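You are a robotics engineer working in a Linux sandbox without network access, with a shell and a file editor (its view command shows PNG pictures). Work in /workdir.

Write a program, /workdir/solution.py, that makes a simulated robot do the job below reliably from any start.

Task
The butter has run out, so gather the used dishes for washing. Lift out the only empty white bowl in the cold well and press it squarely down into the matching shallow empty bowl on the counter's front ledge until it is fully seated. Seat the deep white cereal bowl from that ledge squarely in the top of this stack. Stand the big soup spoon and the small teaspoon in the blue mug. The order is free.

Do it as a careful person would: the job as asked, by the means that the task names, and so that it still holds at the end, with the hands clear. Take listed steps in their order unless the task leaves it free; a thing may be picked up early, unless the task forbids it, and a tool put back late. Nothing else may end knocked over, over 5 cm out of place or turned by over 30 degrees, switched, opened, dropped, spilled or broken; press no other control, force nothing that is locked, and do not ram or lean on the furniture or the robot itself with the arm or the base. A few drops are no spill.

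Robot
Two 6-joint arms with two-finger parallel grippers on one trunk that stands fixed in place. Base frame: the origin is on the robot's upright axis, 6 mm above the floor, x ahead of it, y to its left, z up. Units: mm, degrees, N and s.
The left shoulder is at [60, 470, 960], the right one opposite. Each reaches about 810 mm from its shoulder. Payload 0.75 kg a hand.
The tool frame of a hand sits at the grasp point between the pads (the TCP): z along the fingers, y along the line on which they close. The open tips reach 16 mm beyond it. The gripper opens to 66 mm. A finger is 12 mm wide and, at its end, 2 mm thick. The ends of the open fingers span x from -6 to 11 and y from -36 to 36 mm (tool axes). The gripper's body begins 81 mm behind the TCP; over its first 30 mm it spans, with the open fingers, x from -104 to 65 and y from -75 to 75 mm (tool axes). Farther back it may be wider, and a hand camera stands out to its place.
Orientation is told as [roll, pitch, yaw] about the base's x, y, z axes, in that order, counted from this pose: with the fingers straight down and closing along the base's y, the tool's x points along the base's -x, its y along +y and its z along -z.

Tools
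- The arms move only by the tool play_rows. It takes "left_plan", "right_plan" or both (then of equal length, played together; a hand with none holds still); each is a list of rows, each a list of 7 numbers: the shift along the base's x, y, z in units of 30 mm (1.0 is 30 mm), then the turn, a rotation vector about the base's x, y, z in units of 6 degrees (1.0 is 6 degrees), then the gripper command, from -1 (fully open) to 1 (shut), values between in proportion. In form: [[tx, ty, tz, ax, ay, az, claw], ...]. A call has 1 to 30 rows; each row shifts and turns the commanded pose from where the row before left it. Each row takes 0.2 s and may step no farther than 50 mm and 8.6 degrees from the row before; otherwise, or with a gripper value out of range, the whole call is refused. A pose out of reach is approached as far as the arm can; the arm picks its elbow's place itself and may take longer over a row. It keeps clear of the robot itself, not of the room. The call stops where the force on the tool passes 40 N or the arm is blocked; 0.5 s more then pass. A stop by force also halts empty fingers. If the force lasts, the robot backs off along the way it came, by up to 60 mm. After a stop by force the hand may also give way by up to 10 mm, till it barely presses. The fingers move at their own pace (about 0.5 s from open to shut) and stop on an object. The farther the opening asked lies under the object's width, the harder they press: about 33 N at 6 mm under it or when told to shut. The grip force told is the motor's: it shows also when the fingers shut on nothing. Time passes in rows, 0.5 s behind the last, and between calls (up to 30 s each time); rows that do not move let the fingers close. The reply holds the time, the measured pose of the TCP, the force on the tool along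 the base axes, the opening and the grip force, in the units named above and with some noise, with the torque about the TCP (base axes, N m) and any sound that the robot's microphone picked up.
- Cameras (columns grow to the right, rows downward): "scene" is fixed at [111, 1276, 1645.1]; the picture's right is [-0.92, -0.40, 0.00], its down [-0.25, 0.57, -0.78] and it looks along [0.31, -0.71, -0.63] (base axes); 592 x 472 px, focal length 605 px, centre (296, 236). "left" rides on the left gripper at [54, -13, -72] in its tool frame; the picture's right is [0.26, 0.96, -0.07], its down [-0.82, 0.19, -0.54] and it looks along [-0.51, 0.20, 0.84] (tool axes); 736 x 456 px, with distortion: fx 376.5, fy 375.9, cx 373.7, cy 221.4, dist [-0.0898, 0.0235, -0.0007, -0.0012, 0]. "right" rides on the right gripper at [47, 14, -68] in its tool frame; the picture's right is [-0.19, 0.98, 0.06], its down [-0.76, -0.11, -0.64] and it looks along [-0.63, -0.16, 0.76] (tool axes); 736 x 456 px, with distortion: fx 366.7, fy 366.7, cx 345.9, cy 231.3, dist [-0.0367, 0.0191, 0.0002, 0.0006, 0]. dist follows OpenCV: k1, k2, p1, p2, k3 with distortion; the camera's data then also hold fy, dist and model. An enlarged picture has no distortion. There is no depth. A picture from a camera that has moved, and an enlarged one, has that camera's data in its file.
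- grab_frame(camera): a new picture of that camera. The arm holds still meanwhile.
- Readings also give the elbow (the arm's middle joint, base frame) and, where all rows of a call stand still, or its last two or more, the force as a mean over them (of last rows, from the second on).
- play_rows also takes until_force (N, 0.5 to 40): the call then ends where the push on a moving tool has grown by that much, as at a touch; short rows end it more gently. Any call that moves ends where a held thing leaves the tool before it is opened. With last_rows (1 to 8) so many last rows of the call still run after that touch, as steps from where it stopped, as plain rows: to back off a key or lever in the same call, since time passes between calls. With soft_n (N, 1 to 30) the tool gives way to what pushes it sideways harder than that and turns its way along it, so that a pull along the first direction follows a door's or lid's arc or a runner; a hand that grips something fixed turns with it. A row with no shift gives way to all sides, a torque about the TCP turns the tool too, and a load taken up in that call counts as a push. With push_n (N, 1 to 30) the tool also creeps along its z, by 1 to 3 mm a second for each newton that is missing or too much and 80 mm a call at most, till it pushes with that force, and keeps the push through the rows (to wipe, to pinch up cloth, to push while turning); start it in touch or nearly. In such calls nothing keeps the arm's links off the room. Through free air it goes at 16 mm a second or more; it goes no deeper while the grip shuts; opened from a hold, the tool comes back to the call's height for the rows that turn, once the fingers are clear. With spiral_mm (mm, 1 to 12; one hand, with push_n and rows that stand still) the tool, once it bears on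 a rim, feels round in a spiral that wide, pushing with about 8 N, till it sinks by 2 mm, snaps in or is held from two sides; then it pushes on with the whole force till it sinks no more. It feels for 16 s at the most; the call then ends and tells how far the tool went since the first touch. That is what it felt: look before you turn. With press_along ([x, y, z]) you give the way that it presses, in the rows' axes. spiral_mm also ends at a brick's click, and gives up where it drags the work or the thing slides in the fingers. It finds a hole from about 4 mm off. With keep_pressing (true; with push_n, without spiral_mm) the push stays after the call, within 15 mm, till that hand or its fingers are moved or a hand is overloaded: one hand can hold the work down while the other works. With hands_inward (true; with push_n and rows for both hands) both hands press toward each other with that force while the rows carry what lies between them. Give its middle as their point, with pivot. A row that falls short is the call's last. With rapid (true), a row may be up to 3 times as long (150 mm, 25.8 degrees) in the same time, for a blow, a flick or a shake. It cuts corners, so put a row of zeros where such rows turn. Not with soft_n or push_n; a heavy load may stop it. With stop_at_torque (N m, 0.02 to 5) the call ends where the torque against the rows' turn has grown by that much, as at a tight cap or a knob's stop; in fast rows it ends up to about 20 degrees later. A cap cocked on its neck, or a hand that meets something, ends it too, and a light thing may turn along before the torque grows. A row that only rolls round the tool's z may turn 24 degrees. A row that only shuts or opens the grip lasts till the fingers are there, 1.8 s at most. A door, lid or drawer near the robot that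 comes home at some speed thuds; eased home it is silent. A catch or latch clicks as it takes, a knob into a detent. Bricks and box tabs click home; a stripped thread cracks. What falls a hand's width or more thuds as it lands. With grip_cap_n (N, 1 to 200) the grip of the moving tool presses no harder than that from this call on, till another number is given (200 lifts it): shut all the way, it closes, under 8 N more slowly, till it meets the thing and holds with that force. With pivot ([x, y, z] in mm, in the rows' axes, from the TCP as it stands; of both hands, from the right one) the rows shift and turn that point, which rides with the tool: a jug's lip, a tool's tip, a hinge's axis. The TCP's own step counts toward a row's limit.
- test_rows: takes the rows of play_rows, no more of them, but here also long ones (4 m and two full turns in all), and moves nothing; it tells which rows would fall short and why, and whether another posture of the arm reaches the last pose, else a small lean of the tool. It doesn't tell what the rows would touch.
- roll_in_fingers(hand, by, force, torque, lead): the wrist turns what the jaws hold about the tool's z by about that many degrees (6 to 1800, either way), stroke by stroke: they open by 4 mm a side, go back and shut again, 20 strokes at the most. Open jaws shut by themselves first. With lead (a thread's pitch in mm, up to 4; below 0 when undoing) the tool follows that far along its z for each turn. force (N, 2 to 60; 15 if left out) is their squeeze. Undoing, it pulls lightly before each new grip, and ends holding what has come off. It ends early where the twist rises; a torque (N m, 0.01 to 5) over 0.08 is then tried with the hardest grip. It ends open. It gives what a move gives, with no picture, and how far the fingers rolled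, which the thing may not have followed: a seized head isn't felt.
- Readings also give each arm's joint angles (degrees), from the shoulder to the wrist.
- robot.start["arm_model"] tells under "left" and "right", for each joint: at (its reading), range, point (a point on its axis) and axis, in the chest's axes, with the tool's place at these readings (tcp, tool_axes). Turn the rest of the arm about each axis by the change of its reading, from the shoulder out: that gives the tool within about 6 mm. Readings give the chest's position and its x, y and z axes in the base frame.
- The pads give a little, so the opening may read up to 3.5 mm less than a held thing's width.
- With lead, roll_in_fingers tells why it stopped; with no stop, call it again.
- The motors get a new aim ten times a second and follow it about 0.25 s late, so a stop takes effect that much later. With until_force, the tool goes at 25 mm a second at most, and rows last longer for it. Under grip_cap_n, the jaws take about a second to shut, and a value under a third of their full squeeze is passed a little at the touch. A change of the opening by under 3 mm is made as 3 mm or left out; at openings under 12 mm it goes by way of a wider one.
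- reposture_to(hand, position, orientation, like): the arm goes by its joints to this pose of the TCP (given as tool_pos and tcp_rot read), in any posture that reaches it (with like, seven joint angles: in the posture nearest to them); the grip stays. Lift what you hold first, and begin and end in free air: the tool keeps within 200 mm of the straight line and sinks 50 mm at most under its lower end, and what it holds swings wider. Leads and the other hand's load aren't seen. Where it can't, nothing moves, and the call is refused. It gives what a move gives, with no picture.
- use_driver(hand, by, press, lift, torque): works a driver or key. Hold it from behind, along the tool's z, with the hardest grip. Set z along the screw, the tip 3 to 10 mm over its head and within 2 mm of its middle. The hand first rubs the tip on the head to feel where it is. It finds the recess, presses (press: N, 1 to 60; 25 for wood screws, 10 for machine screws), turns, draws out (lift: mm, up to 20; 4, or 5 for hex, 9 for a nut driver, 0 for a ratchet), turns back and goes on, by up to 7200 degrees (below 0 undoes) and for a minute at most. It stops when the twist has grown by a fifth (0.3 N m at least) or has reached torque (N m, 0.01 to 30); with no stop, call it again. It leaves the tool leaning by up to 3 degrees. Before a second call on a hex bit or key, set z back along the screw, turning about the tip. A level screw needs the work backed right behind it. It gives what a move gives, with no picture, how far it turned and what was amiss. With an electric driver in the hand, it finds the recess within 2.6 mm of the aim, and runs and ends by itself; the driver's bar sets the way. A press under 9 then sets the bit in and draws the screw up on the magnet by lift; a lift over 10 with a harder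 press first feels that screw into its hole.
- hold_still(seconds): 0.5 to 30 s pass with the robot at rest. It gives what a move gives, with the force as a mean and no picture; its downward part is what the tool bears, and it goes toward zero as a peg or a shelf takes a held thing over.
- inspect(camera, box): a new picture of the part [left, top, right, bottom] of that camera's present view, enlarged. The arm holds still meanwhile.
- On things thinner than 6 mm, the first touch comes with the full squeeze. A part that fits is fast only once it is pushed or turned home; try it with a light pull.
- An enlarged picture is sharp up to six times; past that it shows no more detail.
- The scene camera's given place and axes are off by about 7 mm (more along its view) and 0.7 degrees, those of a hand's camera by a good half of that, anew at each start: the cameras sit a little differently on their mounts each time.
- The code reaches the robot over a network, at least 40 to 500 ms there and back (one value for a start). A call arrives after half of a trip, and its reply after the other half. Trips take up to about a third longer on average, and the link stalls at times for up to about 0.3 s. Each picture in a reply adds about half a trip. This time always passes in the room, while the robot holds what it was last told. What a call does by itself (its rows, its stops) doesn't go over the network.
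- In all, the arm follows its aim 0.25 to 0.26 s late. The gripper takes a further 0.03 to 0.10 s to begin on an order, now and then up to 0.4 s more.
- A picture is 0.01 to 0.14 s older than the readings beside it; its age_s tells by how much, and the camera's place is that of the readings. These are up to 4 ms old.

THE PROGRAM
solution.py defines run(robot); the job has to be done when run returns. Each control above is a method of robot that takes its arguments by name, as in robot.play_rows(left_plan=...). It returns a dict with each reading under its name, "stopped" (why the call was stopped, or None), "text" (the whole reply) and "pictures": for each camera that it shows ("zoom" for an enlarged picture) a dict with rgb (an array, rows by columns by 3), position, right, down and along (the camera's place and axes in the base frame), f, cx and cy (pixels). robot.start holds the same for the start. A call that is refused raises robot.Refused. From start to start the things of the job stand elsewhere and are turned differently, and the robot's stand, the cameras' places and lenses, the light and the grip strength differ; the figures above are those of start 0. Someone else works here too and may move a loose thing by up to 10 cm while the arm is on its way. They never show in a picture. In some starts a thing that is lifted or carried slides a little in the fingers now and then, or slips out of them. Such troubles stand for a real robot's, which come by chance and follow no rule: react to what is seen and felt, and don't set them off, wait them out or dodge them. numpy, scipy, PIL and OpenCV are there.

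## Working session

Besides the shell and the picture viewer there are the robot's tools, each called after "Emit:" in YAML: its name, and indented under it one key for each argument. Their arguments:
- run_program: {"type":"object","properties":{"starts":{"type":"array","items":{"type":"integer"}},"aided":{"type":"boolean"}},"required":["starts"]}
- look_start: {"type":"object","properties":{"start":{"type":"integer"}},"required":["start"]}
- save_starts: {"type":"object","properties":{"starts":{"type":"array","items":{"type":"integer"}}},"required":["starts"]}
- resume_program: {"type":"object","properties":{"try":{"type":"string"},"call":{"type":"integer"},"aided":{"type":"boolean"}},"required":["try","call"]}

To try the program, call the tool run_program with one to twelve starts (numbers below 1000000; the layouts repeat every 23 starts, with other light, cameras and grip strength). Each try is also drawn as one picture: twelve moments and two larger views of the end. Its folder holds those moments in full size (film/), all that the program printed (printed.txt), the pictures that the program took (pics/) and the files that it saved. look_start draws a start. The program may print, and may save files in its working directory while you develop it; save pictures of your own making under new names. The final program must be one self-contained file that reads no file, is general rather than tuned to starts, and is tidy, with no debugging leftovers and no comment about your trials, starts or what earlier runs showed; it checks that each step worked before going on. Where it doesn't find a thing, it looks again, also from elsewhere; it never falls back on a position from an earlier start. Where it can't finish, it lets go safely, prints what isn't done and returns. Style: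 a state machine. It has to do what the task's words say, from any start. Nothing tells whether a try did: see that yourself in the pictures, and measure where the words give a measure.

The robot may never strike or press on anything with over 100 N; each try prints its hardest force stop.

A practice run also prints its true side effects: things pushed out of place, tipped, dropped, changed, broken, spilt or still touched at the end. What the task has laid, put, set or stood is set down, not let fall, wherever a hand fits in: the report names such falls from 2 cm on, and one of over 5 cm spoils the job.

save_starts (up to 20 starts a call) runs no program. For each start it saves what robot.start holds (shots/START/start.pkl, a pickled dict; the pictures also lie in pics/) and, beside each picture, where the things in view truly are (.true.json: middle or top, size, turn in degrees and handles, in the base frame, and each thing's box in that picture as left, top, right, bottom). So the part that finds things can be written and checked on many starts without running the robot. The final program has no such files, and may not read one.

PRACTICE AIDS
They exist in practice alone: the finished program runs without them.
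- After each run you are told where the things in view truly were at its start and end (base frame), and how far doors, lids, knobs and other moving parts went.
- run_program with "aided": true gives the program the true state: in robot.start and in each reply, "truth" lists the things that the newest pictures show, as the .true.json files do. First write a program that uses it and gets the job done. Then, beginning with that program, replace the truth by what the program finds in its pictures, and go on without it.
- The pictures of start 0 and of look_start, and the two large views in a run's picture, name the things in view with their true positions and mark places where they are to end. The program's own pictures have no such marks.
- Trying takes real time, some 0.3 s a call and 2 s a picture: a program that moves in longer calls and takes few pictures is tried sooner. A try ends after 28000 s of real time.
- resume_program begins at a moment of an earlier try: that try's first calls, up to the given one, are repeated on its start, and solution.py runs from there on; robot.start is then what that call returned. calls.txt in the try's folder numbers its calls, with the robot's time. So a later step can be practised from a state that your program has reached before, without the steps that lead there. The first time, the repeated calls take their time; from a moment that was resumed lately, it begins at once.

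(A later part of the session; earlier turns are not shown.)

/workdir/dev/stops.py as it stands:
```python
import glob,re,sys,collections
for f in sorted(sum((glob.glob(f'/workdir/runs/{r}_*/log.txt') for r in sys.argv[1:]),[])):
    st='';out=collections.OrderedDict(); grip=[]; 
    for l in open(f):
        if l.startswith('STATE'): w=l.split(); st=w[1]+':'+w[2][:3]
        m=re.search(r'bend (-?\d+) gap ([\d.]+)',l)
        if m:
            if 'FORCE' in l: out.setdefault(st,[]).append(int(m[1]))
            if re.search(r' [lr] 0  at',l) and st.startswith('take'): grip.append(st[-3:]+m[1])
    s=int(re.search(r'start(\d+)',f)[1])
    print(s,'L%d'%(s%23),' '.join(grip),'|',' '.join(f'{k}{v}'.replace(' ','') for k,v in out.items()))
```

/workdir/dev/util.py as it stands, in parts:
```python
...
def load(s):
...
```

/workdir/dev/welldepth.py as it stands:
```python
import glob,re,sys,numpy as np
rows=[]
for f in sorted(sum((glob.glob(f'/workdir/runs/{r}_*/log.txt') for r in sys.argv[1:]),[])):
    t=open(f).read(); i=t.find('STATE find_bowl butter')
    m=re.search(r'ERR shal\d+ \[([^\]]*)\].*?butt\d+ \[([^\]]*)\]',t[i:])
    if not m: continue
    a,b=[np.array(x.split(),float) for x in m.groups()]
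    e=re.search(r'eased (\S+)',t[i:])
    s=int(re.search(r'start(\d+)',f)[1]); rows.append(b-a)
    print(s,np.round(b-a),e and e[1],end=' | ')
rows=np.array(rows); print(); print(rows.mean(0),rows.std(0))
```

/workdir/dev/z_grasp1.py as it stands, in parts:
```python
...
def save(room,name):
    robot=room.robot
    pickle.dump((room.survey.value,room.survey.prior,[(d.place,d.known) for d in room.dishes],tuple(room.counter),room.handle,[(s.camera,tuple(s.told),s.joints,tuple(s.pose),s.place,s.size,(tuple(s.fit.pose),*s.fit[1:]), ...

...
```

Emit:
run_program:
  starts: [113,87,88,89,90,91,92,93,94,95,96,77]
  aided: true

```text
start 113: the program ran to its end; ended at 360 s after 224 calls; force stops 6, the hardest at 40 N; side effects: none; picture: runs/032_start113/film.png
truly, at the start (base frame, mm): butter bowl middle [619.0, 634.0, 787.0], turned -83.0 degrees; spare bowl top [440.0, 592.0, 902.0], turned -178.0 degrees; cereal bowl middle [363.0, 778.0, 930.0], turned -104.0 degrees; butter bowl top [619.0, 634.0, 768.0], turned -83.0 degrees; soup spoon middle [354.0, 454.0, 906.0], turned -170.0 degrees; teaspoon middle [527.0, 214.0, 903.0], turned 86.0 degrees; mug middle [443.0, 373.0, 944.0], turned -65.0 degrees; spare bowl middle [440.0, 592.0, 921.0], turned -178.0 degrees; tumbler middle [613.0, -610.0, 941.0], turned -84.0 degrees; mug middle [685.0, -441.0, 944.0], turned -104.0 degrees
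truly, at the end (base frame, mm): butter bowl middle [435.0, 592.0, 930.0], turned 3.0 degrees; spare bowl top [435.0, 592.0, 902.0], turned -177.0 degrees; cereal bowl middle [435.0, 592.0, 945.0], turned -72.0 degrees; butter bowl top [435.0, 592.0, 911.0], turned 3.0 degrees; soup spoon middle [445.0, 413.0, 977.0], turned -120.0 degrees; teaspoon middle [459.0, 398.0, 969.0], turned -164.0 degrees; mug middle [443.0, 373.0, 944.0], turned -65.0 degrees; spare bowl middle [435.0, 592.0, 921.0], turned -177.0 degrees; tumbler middle [613.0, -610.0, 941.0], turned -84.0 degrees; foil lid middle [580.0, 442.0, 824.0], its own corners [[552.0, 435.0, 826.0], [593.0, 415.0, 833.0], [608.0, 450.0, 822.0], [569.0, 467.0, 816.0]], 100% lying open; cream cheese portion middle [580.0, 440.0, 816.0], turned -24.0 degrees; foil lid middle [595.0, 486.0, 828.0], its own corners [[571.0, 483.0, 813.0], [588.0, 468.0, 852.0], [620.0, 490.0, 843.0], [602.0, 504.0, 806.0]], 64% lying open; mug middle [685.0, -441.0, 944.0], turned -104.0 degrees
truly, parts that move: cold well thermostat turns from -75 (shut) to 75 (open) degrees: -25 at the start, -25 to -25 on the way, -25 at the end; cooling switch turns from -10 (shut) to 10 (open) degrees: 10 at the start, 10 to 10 on the way, 10 at the end
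Setback: the cereal bowl is not seen where it was
All done.

start 87: the program ran to its end; ended at 310 s after 197 calls; force stops 0; side effects: none; picture: runs/032_start87/film.png
truly, at the start (base frame, mm): butter bowl middle [636.0, -279.0, 798.0], turned -102.0 degrees; spare bowl top [400.0, -309.0, 913.0], turned -91.0 degrees; cereal bowl middle [446.0, -124.0, 941.0], turned 74.0 degrees; butter bowl top [636.0, -279.0, 779.0], turned -102.0 degrees; soup spoon middle [278.0, -509.0, 916.0], turned 107.0 degrees; teaspoon middle [400.0, -704.0, 914.0], turned -57.0 degrees; side plate middle [472.0, 412.0, 948.0], turned -102.0 degrees; side plate middle [472.0, 413.0, 942.0], turned -107.0 degrees; mug middle [435.0, -492.0, 954.0], turned 156.0 degrees; side plate middle [472.0, 413.0, 935.0], turned -95.0 degrees; spare bowl middle [400.0, -309.0, 932.0], turned -91.0 degrees; side plate middle [472.0, 413.0, 929.0], turned -94.0 degrees; side plate middle [472.0, 413.0, 923.0], turned -101.0 degrees; side plate middle [472.0, 413.0, 917.0], turned -114.0 degrees; fridge thermostat middle [218.0, -569.0, 797.0], turned to -25.0 degrees (shut -75.0, open 75.0); foil lid middle [569.0, -465.0, 834.0], its own corners [[540.0, -466.0, 836.0], [575.0, -494.0, 844.0], [597.0, -464.0, 833.0], [563.0, -438.0, 826.0]], 100% lying open
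truly, at the end (base frame, mm): butter bowl middle [399.0, -308.0, 940.0], turned 69.0 degrees; spare bowl top [399.0, -308.0, 913.0], turned -91.0 degrees; cereal bowl middle [399.0, -308.0, 956.0], turned 18.0 degrees; butter bowl top [399.0, -308.0, 922.0], turned 69.0 degrees; soup spoon middle [471.0, -516.0, 988.0], turned 156.0 degrees; teaspoon middle [475.0, -490.0, 980.0], turned -155.0 degrees; mug middle [435.0, -492.0, 954.0], turned 155.0 degrees; side plate middle [472.0, 412.0, 948.0], turned -102.0 degrees; side plate middle [472.0, 413.0, 942.0], turned -107.0 degrees; side plate middle [472.0, 413.0, 935.0], turned -95.0 degrees; side plate middle [472.0, 413.0, 929.0], turned -94.0 degrees; spare bowl middle [399.0, -308.0, 932.0], turned -91.0 degrees; side plate middle [472.0, 413.0, 923.0], turned -101.0 degrees; side plate middle [472.0, 413.0, 917.0], turned -114.0 degrees; fridge thermostat middle [218.0, -569.0, 797.0], turned to -25.0 degrees (shut -75.0, open 75.0); foil lid middle [569.0, -465.0, 834.0], its own corners [[540.0, -466.0, 836.0], [575.0, -494.0, 843.0], [597.0, -464.0, 833.0], [563.0, -438.0, 827.0]], 100% lying open
truly, parts that move: fridge thermostat turns from -75 (shut) to 75 (open) degrees: -25 at the start, -25 to -25 on the way, -25 at the end; fridge switch turns from -10 (shut) to 10 (open) degrees: 10 at the start, 10 to 10 on the way, 10 at the end
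Setback: the cereal bowl is not seen where it was
All done.

start 88: the program ran to its end; ended at 400 s after 213 calls; force stops 9, the hardest at 40 N; side effects: none; picture: runs/032_start88/film.png
truly, at the start (base frame, mm): butter bowl middle [690.0, 643.0, 797.0], turned -87.0 degrees; spare bowl top [518.0, 607.0, 912.0], turned -78.0 degrees; cereal bowl middle [508.0, 803.0, 940.0], turned -88.0 degrees; butter bowl top [690.0, 643.0, 778.0], turned -87.0 degrees; soup spoon middle [341.0, 442.0, 916.0], turned -92.0 degrees; teaspoon middle [452.0, 169.0, 913.0], turned -78.0 degrees; mug middle [503.0, 425.0, 954.0], turned 172.0 degrees; spare bowl middle [518.0, 607.0, 931.0], turned -78.0 degrees; tumbler middle [506.0, -586.0, 949.0], turned -93.0 degrees; fridge switch middle [311.0, 415.0, 799.0], turned to 10.0 degrees (shut -10.0, open 10.0); fridge thermostat middle [299.0, 330.0, 796.0], turned to -25.0 degrees (shut -75.0, open 75.0); tumbler middle [501.0, -696.0, 949.0], turned -93.0 degrees; mug middle [604.0, -431.0, 954.0], turned -113.0 degrees; foil lid middle [642.0, 458.0, 834.0], its own corners [[613.0, 455.0, 836.0], [650.0, 429.0, 843.0], [671.0, 460.0, 832.0], [635.0, 484.0, 826.0]], 100% lying open; foil lid middle [664.0, 499.0, 838.0], its own corners [[640.0, 499.0, 823.0], [654.0, 482.0, 862.0], [688.0, 499.0, 853.0], [673.0, 515.0, 816.0]], 64% lying open; orange juice paddle middle [693.0, -666.0, 1081.0], turned to -0.0 degrees (shut 0.0, open 22.0)
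truly, at the end (base frame, mm): butter bowl middle [518.0, 607.0, 941.0], turned 98.0 degrees; spare bowl top [518.0, 607.0, 912.0], turned -78.0 degrees; cereal bowl middle [519.0, 607.0, 957.0], turned -104.0 degrees; butter bowl top [518.0, 607.0, 922.0], turned 98.0 degrees; soup spoon middle [543.0, 406.0, 988.0], turned 160.0 degrees; teaspoon middle [545.0, 429.0, 979.0], turned -157.0 degrees; mug middle [503.0, 425.0, 954.0], turned 172.0 degrees; tumbler middle [506.0, -586.0, 949.0], turned -93.0 degrees; spare bowl middle [518.0, 607.0, 931.0], turned -78.0 degrees; tumbler middle [501.0, -696.0, 949.0], turned -93.0 degrees; mug middle [604.0, -431.0, 954.0], turned -113.0 degrees; orange juice paddle middle [693.0, -666.0, 1081.0], turned to -0.0 degrees (shut 0.0, open 22.0)
truly, parts that move: fridge switch turns from -10 (shut) to 10 (open) degrees: 10 at the start, 10 to 10 on the way, 10 at the end; fridge thermostat turns from -75 (shut) to 75 (open) degrees: -25 at the start, -25 to -25 on the way, -25 at the end; orange juice paddle turns from 0 (shut) to 22 (open) degrees: -0 at the start, -0 to -0 on the way, -0 at the end; kitchen scale tare button slides from 0 (shut) to 2 (open) mm: -0 at the start, -0 to -0 on the way, -0 at the end
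Setback: the cereal bowl sits askew
All done.

start 89: the program ran to its end; ended at 267 s after 179 calls; force stops 12, the hardest at 40 N; side effects: none; picture: runs/032_start89/film.png
truly, at the start (base frame, mm): butter bowl middle [608.0, 589.0, 799.0], turned -89.0 degrees; spare bowl top [404.0, 543.0, 914.0], turned -87.0 degrees; cereal bowl middle [410.0, 727.0, 942.0], turned 173.0 degrees; butter bowl top [608.0, 589.0, 780.0], turned -89.0 degrees; soup spoon middle [319.0, 357.0, 917.0], turned 73.0 degrees; teaspoon middle [339.0, 189.0, 915.0], turned -95.0 degrees; mug middle [436.0, 314.0, 955.0], turned -108.0 degrees; spare bowl middle [404.0, 543.0, 933.0], turned -87.0 degrees; tumbler middle [574.0, -659.0, 957.0], turned -85.0 degrees; mug middle [651.0, -492.0, 955.0], turned -105.0 degrees; foil lid middle [572.0, 394.0, 835.0], its own corners [[544.0, 387.0, 837.0], [584.0, 366.0, 844.0], [600.0, 400.0, 834.0], [561.0, 419.0, 827.0]], 100% lying open; foil lid middle [588.0, 437.0, 839.0], its own corners [[564.0, 434.0, 824.0], [581.0, 419.0, 864.0], [613.0, 441.0, 855.0], [595.0, 454.0, 817.0]], 64% lying open; cream cheese portion middle [592.0, 431.0, 835.0], turned -38.0 degrees; foil lid middle [601.0, 399.0, 836.0], its own corners [[592.0, 383.0, 858.0], [612.0, 423.0, 852.0], [611.0, 415.0, 814.0], [591.0, 377.0, 821.0]], 21% lying open; cream cheese portion middle [609.0, 395.0, 836.0], turned 62.0 degrees; foil lid middle [585.0, 467.0, 833.0], its own corners [[563.0, 485.0, 827.0], [572.0, 440.0, 824.0], [607.0, 450.0, 840.0], [596.0, 492.0, 842.0]], 100% lying open
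truly, at the end (base frame, mm): butter bowl middle [404.0, 542.0, 944.0], turned -57.0 degrees; spare bowl top [404.0, 543.0, 914.0], turned -87.0 degrees; cereal bowl middle [405.0, 543.0, 959.0], turned 139.0 degrees; butter bowl top [404.0, 542.0, 925.0], turned -57.0 degrees; soup spoon middle [456.0, 351.0, 997.0], turned -120.0 degrees; mug top [442.0, 331.0, 915.0], turned -108.0 degrees; teaspoon middle [456.0, 352.0, 981.0], turned -123.0 degrees; spare bowl middle [404.0, 543.0, 933.0], turned -87.0 degrees; mug middle [436.0, 314.0, 955.0], turned -108.0 degrees; tumbler middle [574.0, -659.0, 957.0], turned -85.0 degrees; mug middle [651.0, -492.0, 955.0], turned -105.0 degrees; foil lid middle [572.0, 394.0, 835.0], its own corners [[544.0, 387.0, 837.0], [584.0, 366.0, 844.0], [600.0, 400.0, 834.0], [561.0, 419.0, 827.0]], 100% lying open; foil lid middle [588.0, 438.0, 839.0], its own corners [[564.0, 435.0, 824.0], [581.0, 419.0, 863.0], [613.0, 440.0, 854.0], [595.0, 455.0, 817.0]], 65% lying open; foil lid middle [585.0, 467.0, 833.0], its own corners [[563.0, 485.0, 827.0], [572.0, 441.0, 824.0], [607.0, 450.0, 840.0], [596.0, 492.0, 842.0]], 100% lying open; cream cheese portion middle [592.0, 431.0, 835.0], turned -39.0 degrees; cream cheese portion middle [588.0, 468.0, 826.0], turned -76.0 degrees
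truly, parts that move: cold well thermostat turns from -75 (shut) to 75 (open) degrees: -25 at the start, -25 to -25 on the way, -25 at the end
All done.

start 90: the program ran to its end; ended at 387 s after 219 calls; force stops 15, the hardest at 40 N; side effects: none; picture: runs/032_start90/film.png
truly, at the start (base frame, mm): butter bowl middle [619.0, 634.0, 787.0], turned -83.0 degrees; spare bowl top [440.0, 592.0, 902.0], turned -178.0 degrees; cereal bowl middle [363.0, 778.0, 930.0], turned -104.0 degrees; butter bowl top [619.0, 634.0, 768.0], turned -83.0 degrees; soup spoon middle [354.0, 454.0, 906.0], turned -170.0 degrees; teaspoon middle [527.0, 214.0, 903.0], turned 86.0 degrees; mug middle [443.0, 373.0, 944.0], turned -65.0 degrees; spare bowl middle [440.0, 592.0, 921.0], turned -178.0 degrees; foil lid middle [580.0, 442.0, 824.0], its own corners [[552.0, 435.0, 826.0], [593.0, 415.0, 833.0], [608.0, 450.0, 822.0], [569.0, 467.0, 816.0]], 100% lying open; foil lid middle [595.0, 486.0, 828.0], its own corners [[571.0, 483.0, 813.0], [588.0, 468.0, 852.0], [619.0, 490.0, 843.0], [601.0, 504.0, 806.0]], 64% lying open; cream cheese portion middle [599.0, 480.0, 824.0], turned -37.0 degrees; foil lid middle [591.0, 516.0, 822.0], its own corners [[568.0, 533.0, 815.0], [579.0, 489.0, 812.0], [613.0, 499.0, 828.0], [601.0, 541.0, 831.0]], 100% lying open; foil lid middle [609.0, 448.0, 825.0], its own corners [[600.0, 432.0, 847.0], [620.0, 473.0, 841.0], [619.0, 464.0, 802.0], [600.0, 426.0, 810.0]], 21% lying open; cream cheese portion middle [594.0, 517.0, 814.0], turned -74.0 degrees; cream cheese portion middle [617.0, 445.0, 825.0], turned 64.0 degrees; foil lid middle [599.0, 478.0, 808.0], its own corners [[572.0, 469.0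, 807.0], [611.0, 454.0, 825.0], [627.0, 486.0, 808.0], [588.0, 500.0, 793.0]], 100% lying open
truly, at the end (base frame, mm): butter bowl middle [435.0, 595.0, 930.0], turned -16.0 degrees; spare bowl top [435.0, 595.0, 902.0], turned -176.0 degrees; cereal bowl middle [435.0, 595.0, 945.0], turned -19.0 degrees; butter bowl top [435.0, 595.0, 911.0], turned -16.0 degrees; soup spoon middle [458.0, 378.0, 977.0], turned 143.0 degrees; teaspoon middle [451.0, 372.0, 968.0], turned 133.0 degrees; mug middle [443.0, 373.0, 944.0], turned -65.0 degrees; spare bowl middle [435.0, 595.0, 921.0], turned -176.0 degrees; tumbler middle [613.0, -610.0, 941.0], turned -84.0 degrees; foil lid middle [580.0, 442.0, 824.0], its own corners [[552.0, 435.0, 826.0], [593.0, 415.0, 833.0], [608.0, 450.0, 822.0], [569.0, 467.0, 816.0]], 100% lying open; foil lid middle [595.0, 486.0, 828.0], its own corners [[571.0, 483.0, 813.0], [588.0, 468.0, 852.0], [620.0, 490.0, 843.0], [602.0, 504.0, 806.0]], 64% lying open; mug middle [685.0, -441.0, 944.0], turned -104.0 degrees
All done.

start 91: the program ran to its end; ended at 452 s after 264 calls; force stops 6, the hardest at 40 N; side effects: none; picture: runs/032_start91/film.png
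truly, at the start (base frame, mm): butter bowl middle [695.0, 240.0, 787.0], turned -90.0 degrees; spare bowl top [518.0, 205.0, 902.0], turned -78.0 degrees; cereal bowl middle [526.0, 396.0, 930.0], turned -175.0 degrees; butter bowl top [695.0, 240.0, 768.0], turned -90.0 degrees; soup spoon middle [361.0, 84.0, 905.0], turned -92.0 degrees; mug top [481.0, -113.0, 903.0], turned -78.0 degrees; teaspoon middle [357.0, -138.0, 903.0], turned -82.0 degrees; spare bowl middle [518.0, 205.0, 921.0], turned -78.0 degrees; mug middle [484.0, -130.0, 943.0], turned -78.0 degrees; fridge thermostat middle [297.0, -80.0, 786.0], turned to -25.0 degrees (shut -75.0, open 75.0); fridge switch middle [309.0, 5.0, 789.0], turned to 10.0 degrees (shut -10.0, open 10.0); cold well thermostat middle [324.0, 439.0, 786.0], turned to -25.0 degrees (shut -75.0, open 75.0); cooling switch middle [336.0, 524.0, 789.0], turned to 10.0 degrees (shut -10.0, open 10.0); canopy light switch middle [340.0, 599.0, 789.0], turned to 10.0 degrees (shut -10.0, open 10.0)
truly, at the end (base frame, mm): butter bowl middle [513.0, 207.0, 929.0], turned -39.0 degrees; cereal bowl middle [513.0, 207.0, 945.0], turned 151.0 degrees; butter bowl top [513.0, 207.0, 911.0], turned -39.0 degrees; soup spoon middle [493.0, -86.0, 979.0], turned -105.0 degrees; mug top [481.0, -113.0, 903.0], turned -78.0 degrees; teaspoon middle [479.0, -87.0, 969.0], turned -81.0 degrees; kitchen scale tare button middle [608.0, -481.0, 915.0], slid to -0.0 (shut 0.0, open 2.0); spare bowl middle [513.0, 207.0, 921.0], turned -79.0 degrees
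truly, parts that move: fridge thermostat turns from -75 (shut) to 75 (open) degrees: -25 at the start, -25 to -25 on the way, -25 at the end; fridge switch turns from -10 (shut) to 10 (open) degrees: 10 at the start, 10 to 10 on the way, 10 at the end; cold well thermostat turns from -75 (shut) to 75 (open) degrees: -25 at the start, -25 to -25 on the way, -25 at the end; cooling switch turns from -10 (shut) to 10 (open) degrees: 10 at the start, 10 to 10 on the way, 10 at the end; canopy light switch turns from -10 (shut) to 10 (open) degrees: 10 at the start, 10 to 10 on the way, 10 at the end; kitchen scale tare button slides from 0 (shut) to 2 (open) mm: -0 at the start, -0 to -0 on the way, -0 at the end; glass cupboard drawer slides from 0 (shut) to 475 (open) mm: 0 at the start, 0 to 0 on the way, 0 at the end
All done.

start 92: the program ran to its end; ended at 325 s after 204 calls; force stops 0; side effects: none; picture: runs/032_start92/film.png
truly, at the start (base frame, mm): butter bowl middle [557.0, 789.0, 785.0], turned -49.0 degrees; spare bowl top [418.0, 620.0, 900.0], turned -54.0 degrees; cereal bowl middle [319.0, 795.0, 928.0], turned 67.0 degrees; butter bowl top [557.0, 789.0, 766.0], turned -49.0 degrees; soup spoon middle [385.0, 460.0, 903.0], turned 122.0 degrees; teaspoon middle [684.0, 271.0, 901.0], turned 113.0 degrees; mug middle [523.0, 513.0, 941.0], turned -17.0 degrees; spare bowl middle [418.0, 620.0, 919.0], turned -54.0 degrees; fridge switch middle [425.0, 352.0, 786.0], turned to 10.0 degrees (shut -10.0, open 10.0); fridge thermostat middle [474.0, 282.0, 784.0], turned to -25.0 degrees (shut -75.0, open 75.0)
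truly, at the end (base frame, mm): butter bowl middle [411.0, 620.0, 927.0], turned 7.0 degrees; spare bowl top [411.0, 620.0, 900.0], turned -53.0 degrees; cereal bowl middle [411.0, 620.0, 943.0], turned -57.0 degrees; butter bowl top [411.0, 620.0, 908.0], turned 7.0 degrees; soup spoon middle [533.0, 497.0, 983.0], turned 153.0 degrees; mug top [506.0, 519.0, 901.0], turned -17.0 degrees; teaspoon middle [507.0, 543.0, 967.0], turned -111.0 degrees; spare bowl middle [411.0, 620.0, 919.0], turned -53.0 degrees; mug middle [523.0, 513.0, 941.0], turned -17.0 degrees
truly, parts that move: fridge switch turns from -10 (shut) to 10 (open) degrees: 10 at the start, 10 to 10 on the way, 10 at the end; fridge thermostat turns from -75 (shut) to 75 (open) degrees: -25 at the start, -25 to -25 on the way, -25 at the end
All done.

start 93: the program ran to its end; ended at 312 s after 209 calls; force stops 0; side effects: none; picture: runs/032_start93/film.png
truly, at the start (base frame, mm): butter bowl middle [605.0, -306.0, 783.0], turned -96.0 degrees; spare bowl top [375.0, -329.0, 899.0], turned -101.0 degrees; cereal bowl middle [416.0, -141.0, 927.0], turned -106.0 degrees; butter bowl top [605.0, -306.0, 765.0], turned -96.0 degrees; soup spoon middle [343.0, -773.0, 902.0], turned -156.0 degrees; mug top [394.0, -615.0, 900.0], turned 66.0 degrees; teaspoon middle [287.0, -593.0, 900.0], turned -133.0 degrees; side plate middle [429.0, 376.0, 933.0], turned -100.0 degrees; side plate middle [429.0, 376.0, 927.0], turned -105.0 degrees; side plate middle [429.0, 376.0, 915.0], turned -93.0 degrees; spare bowl middle [375.0, -329.0, 917.0], turned -101.0 degrees; side plate middle [429.0, 377.0, 909.0], turned -99.0 degrees; side plate middle [429.0, 376.0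, 903.0], turned -113.0 degrees; mug middle [402.0, -599.0, 940.0], turned 66.0 degrees; side plate middle [687.0, 464.0, 903.0], turned -95.0 degrees; plate cupboard drawer middle [516.0, 419.0, 772.0], slid to 0.0 (shut 0.0, open 475.0)
truly, at the end (base frame, mm): butter bowl middle [374.0, -327.0, 926.0], turned -41.0 degrees; spare bowl top [374.0, -327.0, 899.0], turned -101.0 degrees; cereal bowl middle [374.0, -326.0, 941.0], turned -116.0 degrees; butter bowl top [374.0, -327.0, 907.0], turned -41.0 degrees; soup spoon middle [413.0, -599.0, 972.0], turned -148.0 degrees; mug top [394.0, -615.0, 900.0], turned 66.0 degrees; teaspoon middle [421.0, -608.0, 967.0], turned -174.0 degrees; side plate middle [429.0, 376.0, 933.0], turned -100.0 degrees; side plate middle [429.0, 376.0, 927.0], turned -105.0 degrees; mug middle [402.0, -599.0, 940.0], turned 66.0 degrees; spare bowl middle [374.0, -327.0, 917.0], turned -101.0 degrees; side plate middle [429.0, 376.0, 915.0], turned -93.0 degrees; side plate middle [429.0, 377.0, 909.0], turned -99.0 degrees; side plate middle [429.0, 376.0, 903.0], turned -113.0 degrees; foil lid middle [549.0, -499.0, 820.0], its own corners [[521.0, -500.0, 822.0], [556.0, -528.0, 829.0], [578.0, -497.0, 818.0], [543.0, -472.0, 812.0]], 100% lying open; foil lid middle [573.0, -458.0, 824.0], its own corners [[548.0, -457.0, 809.0], [562.0, -475.0, 848.0], [597.0, -459.0, 839.0], [582.0, -442.0, 802.0]], 64% lying open
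truly, parts that move: plate cupboard drawer slides from 0 (shut) to 475 (open) mm: 0 at the start, 0 to 0 on the way, 0 at the end; cold well thermostat turns from -75 (shut) to 75 (open) degrees: -25 at the start, -25 to -25 on the way, -25 at the end; fridge thermostat turns from -75 (shut) to 75 (open) degrees: -25 at the start, -25 to -25 on the way, -25 at the end; kitchen scale tare button slides from 0 (shut) to 2 (open) mm: -0 at the start, -0 to -0 on the way, -0 at the end
All done.

start 94: the program ran to its end; ended at 315 s after 197 calls; force stops 9, the hardest at 40 N; side effects: none; picture: runs/032_start94/film.png
truly, at the start (base frame, mm): butter bowl middle [655.0, -315.0, 790.0], turned -93.0 degrees; spare bowl top [472.0, -336.0, 905.0], turned -93.0 degrees; cereal bowl middle [481.0, -138.0, 933.0], turned -172.0 degrees; butter bowl top [655.0, -315.0, 771.0], turned -93.0 degrees; soup spoon middle [311.0, -552.0, 909.0], turned -60.0 degrees; teaspoon middle [307.0, -750.0, 907.0], turned -141.0 degrees; side plate middle [490.0, 377.0, 940.0], turned -101.0 degrees; side plate middle [490.0, 378.0, 934.0], turned -106.0 degrees; side plate middle [490.0, 378.0, 928.0], turned -95.0 degrees; side plate middle [490.0, 378.0, 922.0], turned -94.0 degrees; side plate middle [491.0, 378.0, 916.0], turned -100.0 degrees; side plate middle [490.0, 378.0, 909.0], turned -114.0 degrees; spare bowl middle [472.0, -336.0, 924.0], turned -93.0 degrees; mug middle [467.0, -611.0, 947.0], turned 93.0 degrees; foil lid middle [590.0, -500.0, 827.0], its own corners [[561.0, -501.0, 829.0], [596.0, -529.0, 836.0], [619.0, -499.0, 825.0], [584.0, -473.0, 819.0]], 100% lying open; foil lid middle [615.0, -460.0, 831.0], its own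 corners [[590.0, -459.0, 816.0], [604.0, -477.0, 855.0], [639.0, -462.0, 846.0], [624.0, -445.0, 809.0]], 64% lying open
truly, at the end (base frame, mm): butter bowl middle [470.0, -333.0, 933.0], turned -29.0 degrees; spare bowl top [470.0, -333.0, 905.0], turned -89.0 degrees; cereal bowl middle [470.0, -334.0, 948.0], turned 156.0 degrees; butter bowl top [470.0, -333.0, 914.0], turned -29.0 degrees; soup spoon middle [463.0, -659.0, 984.0], turned 85.0 degrees; teaspoon middle [472.0, -656.0, 974.0], turned 106.0 degrees; side plate middle [490.0, 377.0, 940.0], turned -101.0 degrees; side plate middle [490.0, 378.0, 934.0], turned -106.0 degrees; side plate middle [490.0, 378.0, 928.0], turned -95.0 degrees; mug middle [467.0, -611.0, 947.0], turned 93.0 degrees; side plate middle [490.0, 378.0, 922.0], turned -94.0 degrees; spare bowl middle [470.0, -333.0, 924.0], turned -89.0 degrees; side plate middle [491.0, 378.0, 916.0], turned -100.0 degrees; side plate middle [490.0, 378.0, 909.0], turned -114.0 degrees; fridge switch middle [257.0, -522.0, 792.0], turned to 10.0 degrees (shut -10.0, open 10.0); fridge thermostat middle [240.0, -605.0, 790.0], turned to -25.0 degrees (shut -75.0, open 75.0)
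truly, parts that move: kitchen scale tare button slides from 0 (shut) to 2 (open) mm: -0 at the start, -0 to -0 on the way, -0 at the end; fridge thermostat turns from -75 (shut) to 75 (open) degrees: -25 at the start, -25 to -25 on the way, -25 at the end; fridge switch turns from -10 (shut) to 10 (open) degrees: 10 at the start, 10 to 10 on the way, 10 at the end
All done.

start 95: the program ran to its end; ended at 361 s after 214 calls; force stops 0; side effects: none; picture: runs/032_start95/film.png
truly, at the start (base frame, mm): butter bowl middle [616.0, 367.0, 781.0], turned -91.0 degrees; spare bowl top [364.0, 311.0, 896.0], turned 88.0 degrees; cereal bowl middle [436.0, 526.0, 924.0], turned 100.0 degrees; butter bowl top [616.0, 367.0, 762.0], turned -91.0 degrees; soup spoon middle [331.0, -108.0, 900.0], turned 135.0 degrees; teaspoon middle [331.0, 143.0, 897.0], turned -155.0 degrees; spare bowl middle [364.0, 311.0, 915.0], turned 88.0 degrees; mug middle [455.0, 119.0, 938.0], turned -104.0 degrees; glass cupboard drawer middle [476.0, -500.0, 770.0], slid to 0.0 (shut 0.0, open 475.0); kitchen scale tare button middle [664.0, -440.0, 909.0], slid to -0.0 (shut 0.0, open 2.0); mug middle [605.0, -716.0, 938.0], turned -108.0 degrees
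truly, at the end (base frame, mm): butter bowl middle [366.0, 310.0, 924.0], turned -150.0 degrees; spare bowl top [366.0, 311.0, 896.0], turned 90.0 degrees; cereal bowl middle [366.0, 310.0, 939.0], turned -4.0 degrees; butter bowl top [366.0, 310.0, 905.0], turned -150.0 degrees; soup spoon middle [453.0, 112.0, 980.0], turned 73.0 degrees; teaspoon middle [452.0, 111.0, 964.0], turned 75.0 degrees; spare bowl middle [366.0, 311.0, 915.0], turned 90.0 degrees; glass cupboard drawer middle [476.0, -500.0, 770.0], slid to 0.0 (shut 0.0, open 475.0); mug middle [455.0, 119.0, 938.0], turned -104.0 degrees; kitchen scale tare button middle [664.0, -440.0, 909.0], slid to -0.0 (shut 0.0, open 2.0); mug middle [605.0, -716.0, 938.0], turned -108.0 degrees
truly, parts that move: glass cupboard drawer slides from 0 (shut) to 475 (open) mm: 0 at the start, 0 to 0 on the way, 0 at the end; kitchen scale tare button slides from 0 (shut) to 2 (open) mm: -0 at the start, -0 to -0 on the way, -0 at the end; cold well thermostat turns from -75 (shut) to 75 (open) degrees: -25 at the start, -25 to -25 on the way, -25 at the end; fridge switch turns from -10 (shut) to 10 (open) degrees: 10 at the start, 10 to 10 on the way, 10 at the end
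Setback: the cereal bowl is not seen where it was
All done.

start 96: the program ran to its end; ended at 411 s after 264 calls; force stops 23, the hardest at 40 N; side effects: none; picture: runs/032_start96/film.png
truly, at the start (base frame, mm): butter bowl middle [715.0, 315.0, 800.0], turned -91.0 degrees; spare bowl top [500.0, 294.0, 915.0], turned -97.0 degrees; cereal bowl middle [518.0, 474.0, 943.0], turned 100.0 degrees; butter bowl top [715.0, 315.0, 781.0], turned -91.0 degrees; soup spoon middle [368.0, 107.0, 919.0], turned 78.0 degrees; mug top [523.0, 62.0, 916.0], turned 82.0 degrees; teaspoon middle [543.0, -170.0, 917.0], turned 108.0 degrees; spare bowl middle [500.0, 294.0, 934.0], turned -97.0 degrees; mug middle [525.0, 80.0, 957.0], turned 82.0 degrees; fridge switch middle [318.0, 93.0, 802.0], turned to 10.0 degrees (shut -10.0, open 10.0); glass cupboard drawer middle [486.0, -531.0, 789.0], slid to 0.0 (shut 0.0, open 475.0); cold well thermostat middle [343.0, 527.0, 800.0], turned to -25.0 degrees (shut -75.0, open 75.0)
truly, at the end (base frame, mm): butter bowl middle [496.0, 296.0, 944.0], turned -18.0 degrees; cereal bowl middle [496.0, 296.0, 959.0], turned 90.0 degrees; soup spoon middle [534.0, 32.0, 994.0], turned 124.0 degrees; mug top [523.0, 62.0, 916.0], turned 82.0 degrees; teaspoon middle [547.0, 78.0, 984.0], turned -149.0 degrees; spare bowl middle [496.0, 296.0, 934.0], turned -96.0 degrees; glass cupboard drawer middle [486.0, -531.0, 789.0], slid to 0.0 (shut 0.0, open 475.0)
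truly, parts that move: fridge switch turns from -10 (shut) to 10 (open) degrees: 10 at the start, 10 to 10 on the way, 10 at the end; glass cupboard drawer slides from 0 (shut) to 475 (open) mm: 0 at the start, 0 to 0 on the way, 0 at the end; cold well thermostat turns from -75 (shut) to 75 (open) degrees: -25 at the start, -25 to -25 on the way, -25 at the end; cooling switch turns from -10 (shut) to 10 (open) degrees: 10 at the start, 10 to 10 on the way, 10 at the end; canopy light switch turns from -10 (shut) to 10 (open) degrees: 10 at the start, 10 to 10 on the way, 10 at the end; kitchen scale tare button slides from 0 (shut) to 2 (open) mm: -0 at the start, -0 to -0 on the way, -0 at the end; fridge thermostat turns from -75 (shut) to 75 (open) degrees: -25 at the start, -25 to -25 on the way, -25 at the end
Setback: the left hand has lost its hold
All done.

start 77: the program ran to its end; ended at 390 s after 242 calls; force stops 9, the hardest at 40 N; side effects: none; picture: runs/032_start77/film.png
truly, at the start (base frame, mm): butter bowl middle [707.0, 335.0, 781.0], turned -89.0 degrees; spare bowl top [506.0, 290.0, 896.0], turned -90.0 degrees; cereal bowl middle [536.0, 475.0, 924.0], turned -101.0 degrees; butter bowl top [707.0, 335.0, 762.0], turned -89.0 degrees; soup spoon middle [517.0, -135.0, 899.0], turned 77.0 degrees; teaspoon middle [379.0, 11.0, 897.0], turned -81.0 degrees; spare bowl middle [506.0, 290.0, 915.0], turned -90.0 degrees; mug middle [539.0, 134.0, 937.0], turned -105.0 degrees; cold well thermostat middle [344.0, 539.0, 780.0], turned to -25.0 degrees (shut -75.0, open 75.0); kitchen scale tare button middle [640.0, -454.0, 909.0], slid to -0.0 (shut 0.0, open 2.0); foil lid middle [678.0, 213.0, 815.0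], its own corners [[659.0, 234.0, 809.0], [662.0, 189.0, 806.0], [698.0, 193.0, 822.0], [693.0, 236.0, 824.0]], 100% lying open; foil lid middle [678.0, 183.0, 822.0], its own corners [[653.0, 184.0, 806.0], [668.0, 166.0, 846.0], [702.0, 183.0, 837.0], [687.0, 199.0, 799.0]], 64% lying open; cream cheese portion middle [682.0, 214.0, 808.0], turned -84.0 degrees; glass cupboard drawer middle [498.0, -518.0, 770.0], slid to 0.0 (shut 0.0, open 475.0); foil lid middle [655.0, 142.0, 817.0], its own corners [[627.0, 140.0, 819.0], [663.0, 114.0, 827.0], [684.0, 145.0, 816.0], [648.0, 169.0, 809.0]], 100% lying open
truly, at the end (base frame, mm): butter bowl middle [500.0, 292.0, 923.0], turned -28.0 degrees; spare bowl top [500.0, 292.0, 896.0], turned -88.0 degrees; cereal bowl middle [501.0, 292.0, 939.0], turned -62.0 degrees; butter bowl top [501.0, 292.0, 905.0], turned -28.0 degrees; soup spoon middle [550.0, 115.0, 981.0], turned 118.0 degrees; mug top [544.0, 151.0, 897.0], turned -105.0 degrees; teaspoon middle [569.0, 157.0, 964.0], turned -178.0 degrees; spare bowl middle [500.0, 292.0, 915.0], turned -88.0 degrees; kitchen scale tare button middle [640.0, -454.0, 909.0], slid to -0.0 (shut 0.0, open 2.0); glass cupboard drawer middle [498.0, -518.0, 770.0], slid to 0.0 (shut 0.0, open 475.0)
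truly, parts that move: cold well thermostat turns from -75 (shut) to 75 (open) degrees: -25 at the start, -25 to -25 on the way, -25 at the end; kitchen scale tare button slides from 0 (shut) to 2 (open) mm: -0 at the start, -0 to -0 on the way, -0 at the end; glass cupboard drawer slides from 0 (shut) to 475 (open) mm: 0 at the start, 0 to 0 on the way, 0 at the end; fridge thermostat turns from -75 (shut) to 75 (open) degrees: -25 at the start, -25 to -25 on the way, -25 at the end
Setback: the soup spoon is not seen where it was
All done.
```

```bash
cd /workdir && python dev/welldepth.py 032; python dev/stops.py 032 | cut -c1-250; grep -h -A0 "top tilt\|pressed\|SETBACK" runs/032_start88/log.txt runs/032_start89/log.txt; grep -c "in mug False" runs/032_*/log.txt
```

```text
113 [ 2. -1. -3.] -3.6 | 77 [-1. -1. -4.] -6.5 | 87 [1. 1. 0.] -3.1 | 88 [-2.  2. -2.] -3.0 | 89 [-0. -1. -2.] -4.2 | 90 [-0.  1. -2.] -6.4 | 91 [-2. -3. -3.] -4.1 | 92 [-0.  1. -2.] -3.9 | 93 [-1. -1. -3.] 0.8 | 94 [-1. -1. -2.] -0.3 | 95 [-0.  2. -2.] -3.2 | 96 [ 0.  0. -2.] -3.7 | 
[-0.43333333  0.05       -2.        ] [0.91499848 1.4505746  1.00498756]
113 L21 but28 cer42 tea29 sou115 sou78 | carry_bowl:but[21,25,29,32] view_spoon:tea[20,23]
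77 L8 but17 cer47 tea81 sou41 sou36 | take_bowl:but[15,14,16,16,17,17,19,19,20]
87 L18 but22 cer33 tea114 sou112 | 
88 L19 but11 cer28 tea90 sou113 | take_bowl:but[19] carry_bowl:but[16,17,17,15,18,17,19,21]
89 L20 but31 cer78 tea100 sou109 | take_bowl:but[22,16,19,23,23] carry_bowl:but[25,28,30,32,34,36,39]
90 L21 but31 cer29 tea20 sou115 sou78 | take_bowl:but[16,17,18,19] carry_bowl:but[23,26,30,33,32] carry_bowl:cer[19,18,21,23,20,24]
91 L22 but21 cer91 tea49 sou66 sou36 | take_bowl:but[19,21,21,21,20,22]
92 L0 but34 cer33 tea30 tea17 sou88 | 
93 L1 but27 cer31 tea124 tea127 sou77 | 
94 L2 but25 cer40 tea92 sou135 | take_bowl:but[19,18,19,18,19,18,18,18] carry_bowl:but[22]
95 L3 but47 cer49 tea82 sou39 sou36 | 
96 L4 but27 but26 cer63 tea35 sou39 | take_bowl:but[23,18,16,15,14,16,17,17,19,19] recover:but[18,19,20] carry_bowl:but[23,25,27,30,32,31,28,30,34,32]
  top tilt [0.7 0.3] true 1
--
  pressed 18 at -1.0
--
  top tilt [0.5 0.1] true 0
--
  top tilt [2.  0.3] true 0
--
  top tilt [3.4 1.6] true 0
--
  top tilt [ 1.1 -0.1] true 0
--
  pressed 18 at 1.7
--
  top tilt [3.5 1.6] true 0
SETBACK Setback('the cereal bowl sits askew')
--
  top tilt [1.8 0.3] true 0
--
  pressed 18 at 1.7
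--
  top tilt [1.6 0.2] true 0
--
  top tilt [1.1 0.8] true 1
--
  pressed 18 at 2.2
--
  top tilt [1.  0.7] true 1
--
  top tilt [-1.2  1.5] true 1
--
  pressed 18 at 4.5
--
  top tilt [-1.3  1.3] true 1
runs/032_start113/log.txt:0
runs/032_start77/log.txt:0
runs/032_start87/log.txt:0
runs/032_start88/log.txt:0
runs/032_start89/log.txt:0
runs/032_start90/log.txt:0
runs/032_start91/log.txt:0
runs/032_start92/log.txt:0
runs/032_start93/log.txt:0
runs/032_start94/log.txt:0
runs/032_start95/log.txt:0
runs/032_start96/log.txt:0
```

```bash
cd /workdir && ls runs/032_start89/film; ls start0 start0/pics; grep -il goal -r start0 shots/0 2>/dev/null | head; python - <<'E'
import json,glob
for f in glob.glob('/workdir/shots/0/**/*scene*.true.json',recursive=True)[:1]:
    d=json.load(open(f))
    for t in (d if isinstance(d,list) else d.get('things',d)):
        if 'bowl' in str(t.get('name','')) and any(k in t['name'] for k in ('butter','spare','cereal','goal')): print(t)
E
```

```text
00_0s.png
01_15s.png
02_39s.png
03_56s.png
04_76s.png
05_93s.png
06_112s.png
07_133s.png
08_163s.png
09_192s.png
10_232s.png
11_267s.png
start0:
pics

start0/pics:
000_left.json
000_left.png
000_right.json
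000_right.png
000_scene.json
000_scene.png
{'name': 'butter bowl', 'centre': [557.0, 789.0, 785.0], 'size': [147.0, 145.0, 50.0], 'yaw': -49.0, 'tilt': 0, 'foot_top_z': [760.0, 809.0], 'box': [131, 353, 223, 429]}
{'name': 'spare bowl', 'top': [418.0, 620.0, 900.0], 'size': [59.0, 59.0], 'yaw': -54.0}
{'name': 'cereal bowl', 'centre': [319.0, 795.0, 928.0], 'size': [150.0, 148.0, 68.0], 'yaw': 67.0, 'tilt': 0, 'foot_top_z': [894.0, 962.0], 'box': [253, 340, 362, 437]}
{'name': 'butter bowl', 'top': [557.0, 789.0, 766.0], 'size': [59.0, 59.0], 'yaw': -49.0}
{'name': 'spare bowl', 'centre': [418.0, 620.0, 919.0], 'size': [147.0, 145.0, 50.0], 'yaw': -54.0, 'tilt': 0, 'foot_top_z': [894.0, 943.0], 'box': [249, 260, 341, 327]}
```

```bash
cd /workdir && python - <<'E'
from PIL import Image
a=Image.open('start0/pics/000_scene.png'); print(a.size)
a=a.crop((180,230,592,400)).resize((1236,510),Image.LANCZOS); a.save('view/goal_a.png')
E
grep -h "TRUE butter\|TRUE cereal\|TRUE spare" runs/032_start89/log.txt | tail -8; python - <<'E'
import pickle,glob
for s in (89,88,87,96,91,77):
    f=sorted(glob.glob(f'/workdir/runs/032_start{s}/k*.pkl'))
    f=[x for x in f if 'press' in x][-1]
    T=pickle.load(open(f,'rb'))['T']
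    print(s,[(n[:3],T[n]['foot_top_z'],T[n]['tilt'],T[n]['yaw']) for n in ('spare bowl','butter bowl','cereal bowl')])
E
```

```text
(592, 472)
  TRUE butter bowl [400.0, 539.0, 990.0] moved [-208.  -50.  191.] yaw -57.0 tilt 2 z [962.0, 1018.0]
  TRUE butter bowl [403.0, 543.0, 944.0] moved [  3.   4. -46.] yaw -57.0 tilt 1 z [917.0, 970.0]
  TRUE cereal bowl [402.0, 539.0, 1024.0] moved [  -8. -188.   82.] yaw 139.0 tilt 2 z [986.0, 1062.0]
  TRUE cereal bowl [405.0, 543.0, 959.0] moved [  3.   4. -65.] yaw 139.0 tilt 1 z [923.0, 995.0]
89 [('spa', [908.0, 958.0], 0, -87.0), ('but', [917.0, 970.0], 1, -57.0), ('cer', [923.0, 995.0], 1, 139.0)]
88 [('spa', [906.0, 956.0], 0, -78.0), ('but', [916.0, 967.0], 0, 98.0), ('cer', [922.0, 991.0], 0, -104.0)]
87 [('spa', [907.0, 957.0], 0, -91.0), ('but', [915.0, 965.0], 0, 69.0), ('cer', [922.0, 990.0], 0, 18.0)]
96 [('spa', [909.0, 959.0], 0, -96.0), ('but', [919.0, 969.0], 0, -18.0), ('cer', [925.0, 993.0], 0, 90.0)]
91 [('spa', [896.0, 946.0], 0, -79.0), ('but', [904.0, 954.0], 0, -39.0), ('cer', [911.0, 979.0], 0, 151.0)]
77 [('spa', [890.0, 940.0], 0, -88.0), ('but', [898.0, 948.0], 0, -28.0), ('cer', [905.0, 973.0], 0, -62.0)]
```

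View /workdir/view/goal_a.png

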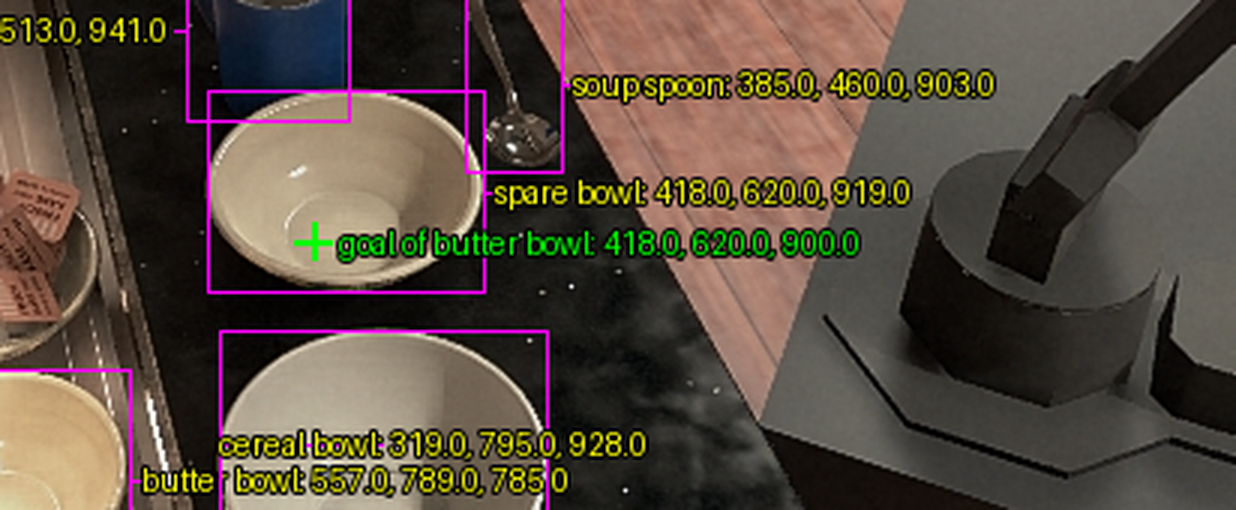

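```bash
cd /workdir && python - <<'E'
from PIL import Image
import numpy as np
out=Image.new('RGB',(1200,480))
for k,s in enumerate((89,92,88)):
    a=Image.open(f'runs/032_start{s}/film.png').convert('RGB'); b=np.array(a).astype(int)[600:,:640]
    g=(b[...,1]>200)&(b[...,0]<60)&(b[...,2]<60); ys,xs=np.nonzero(g)
    y=int(np.median(ys))+600; x=xs.min()-10
    out.paste(a.crop((x,y-20,x+300,y+20)).resize((1200,160),Image.LANCZOS),(0,160*k))
out.save('view/goal_b.png')
E
```

```text
(no output)
```

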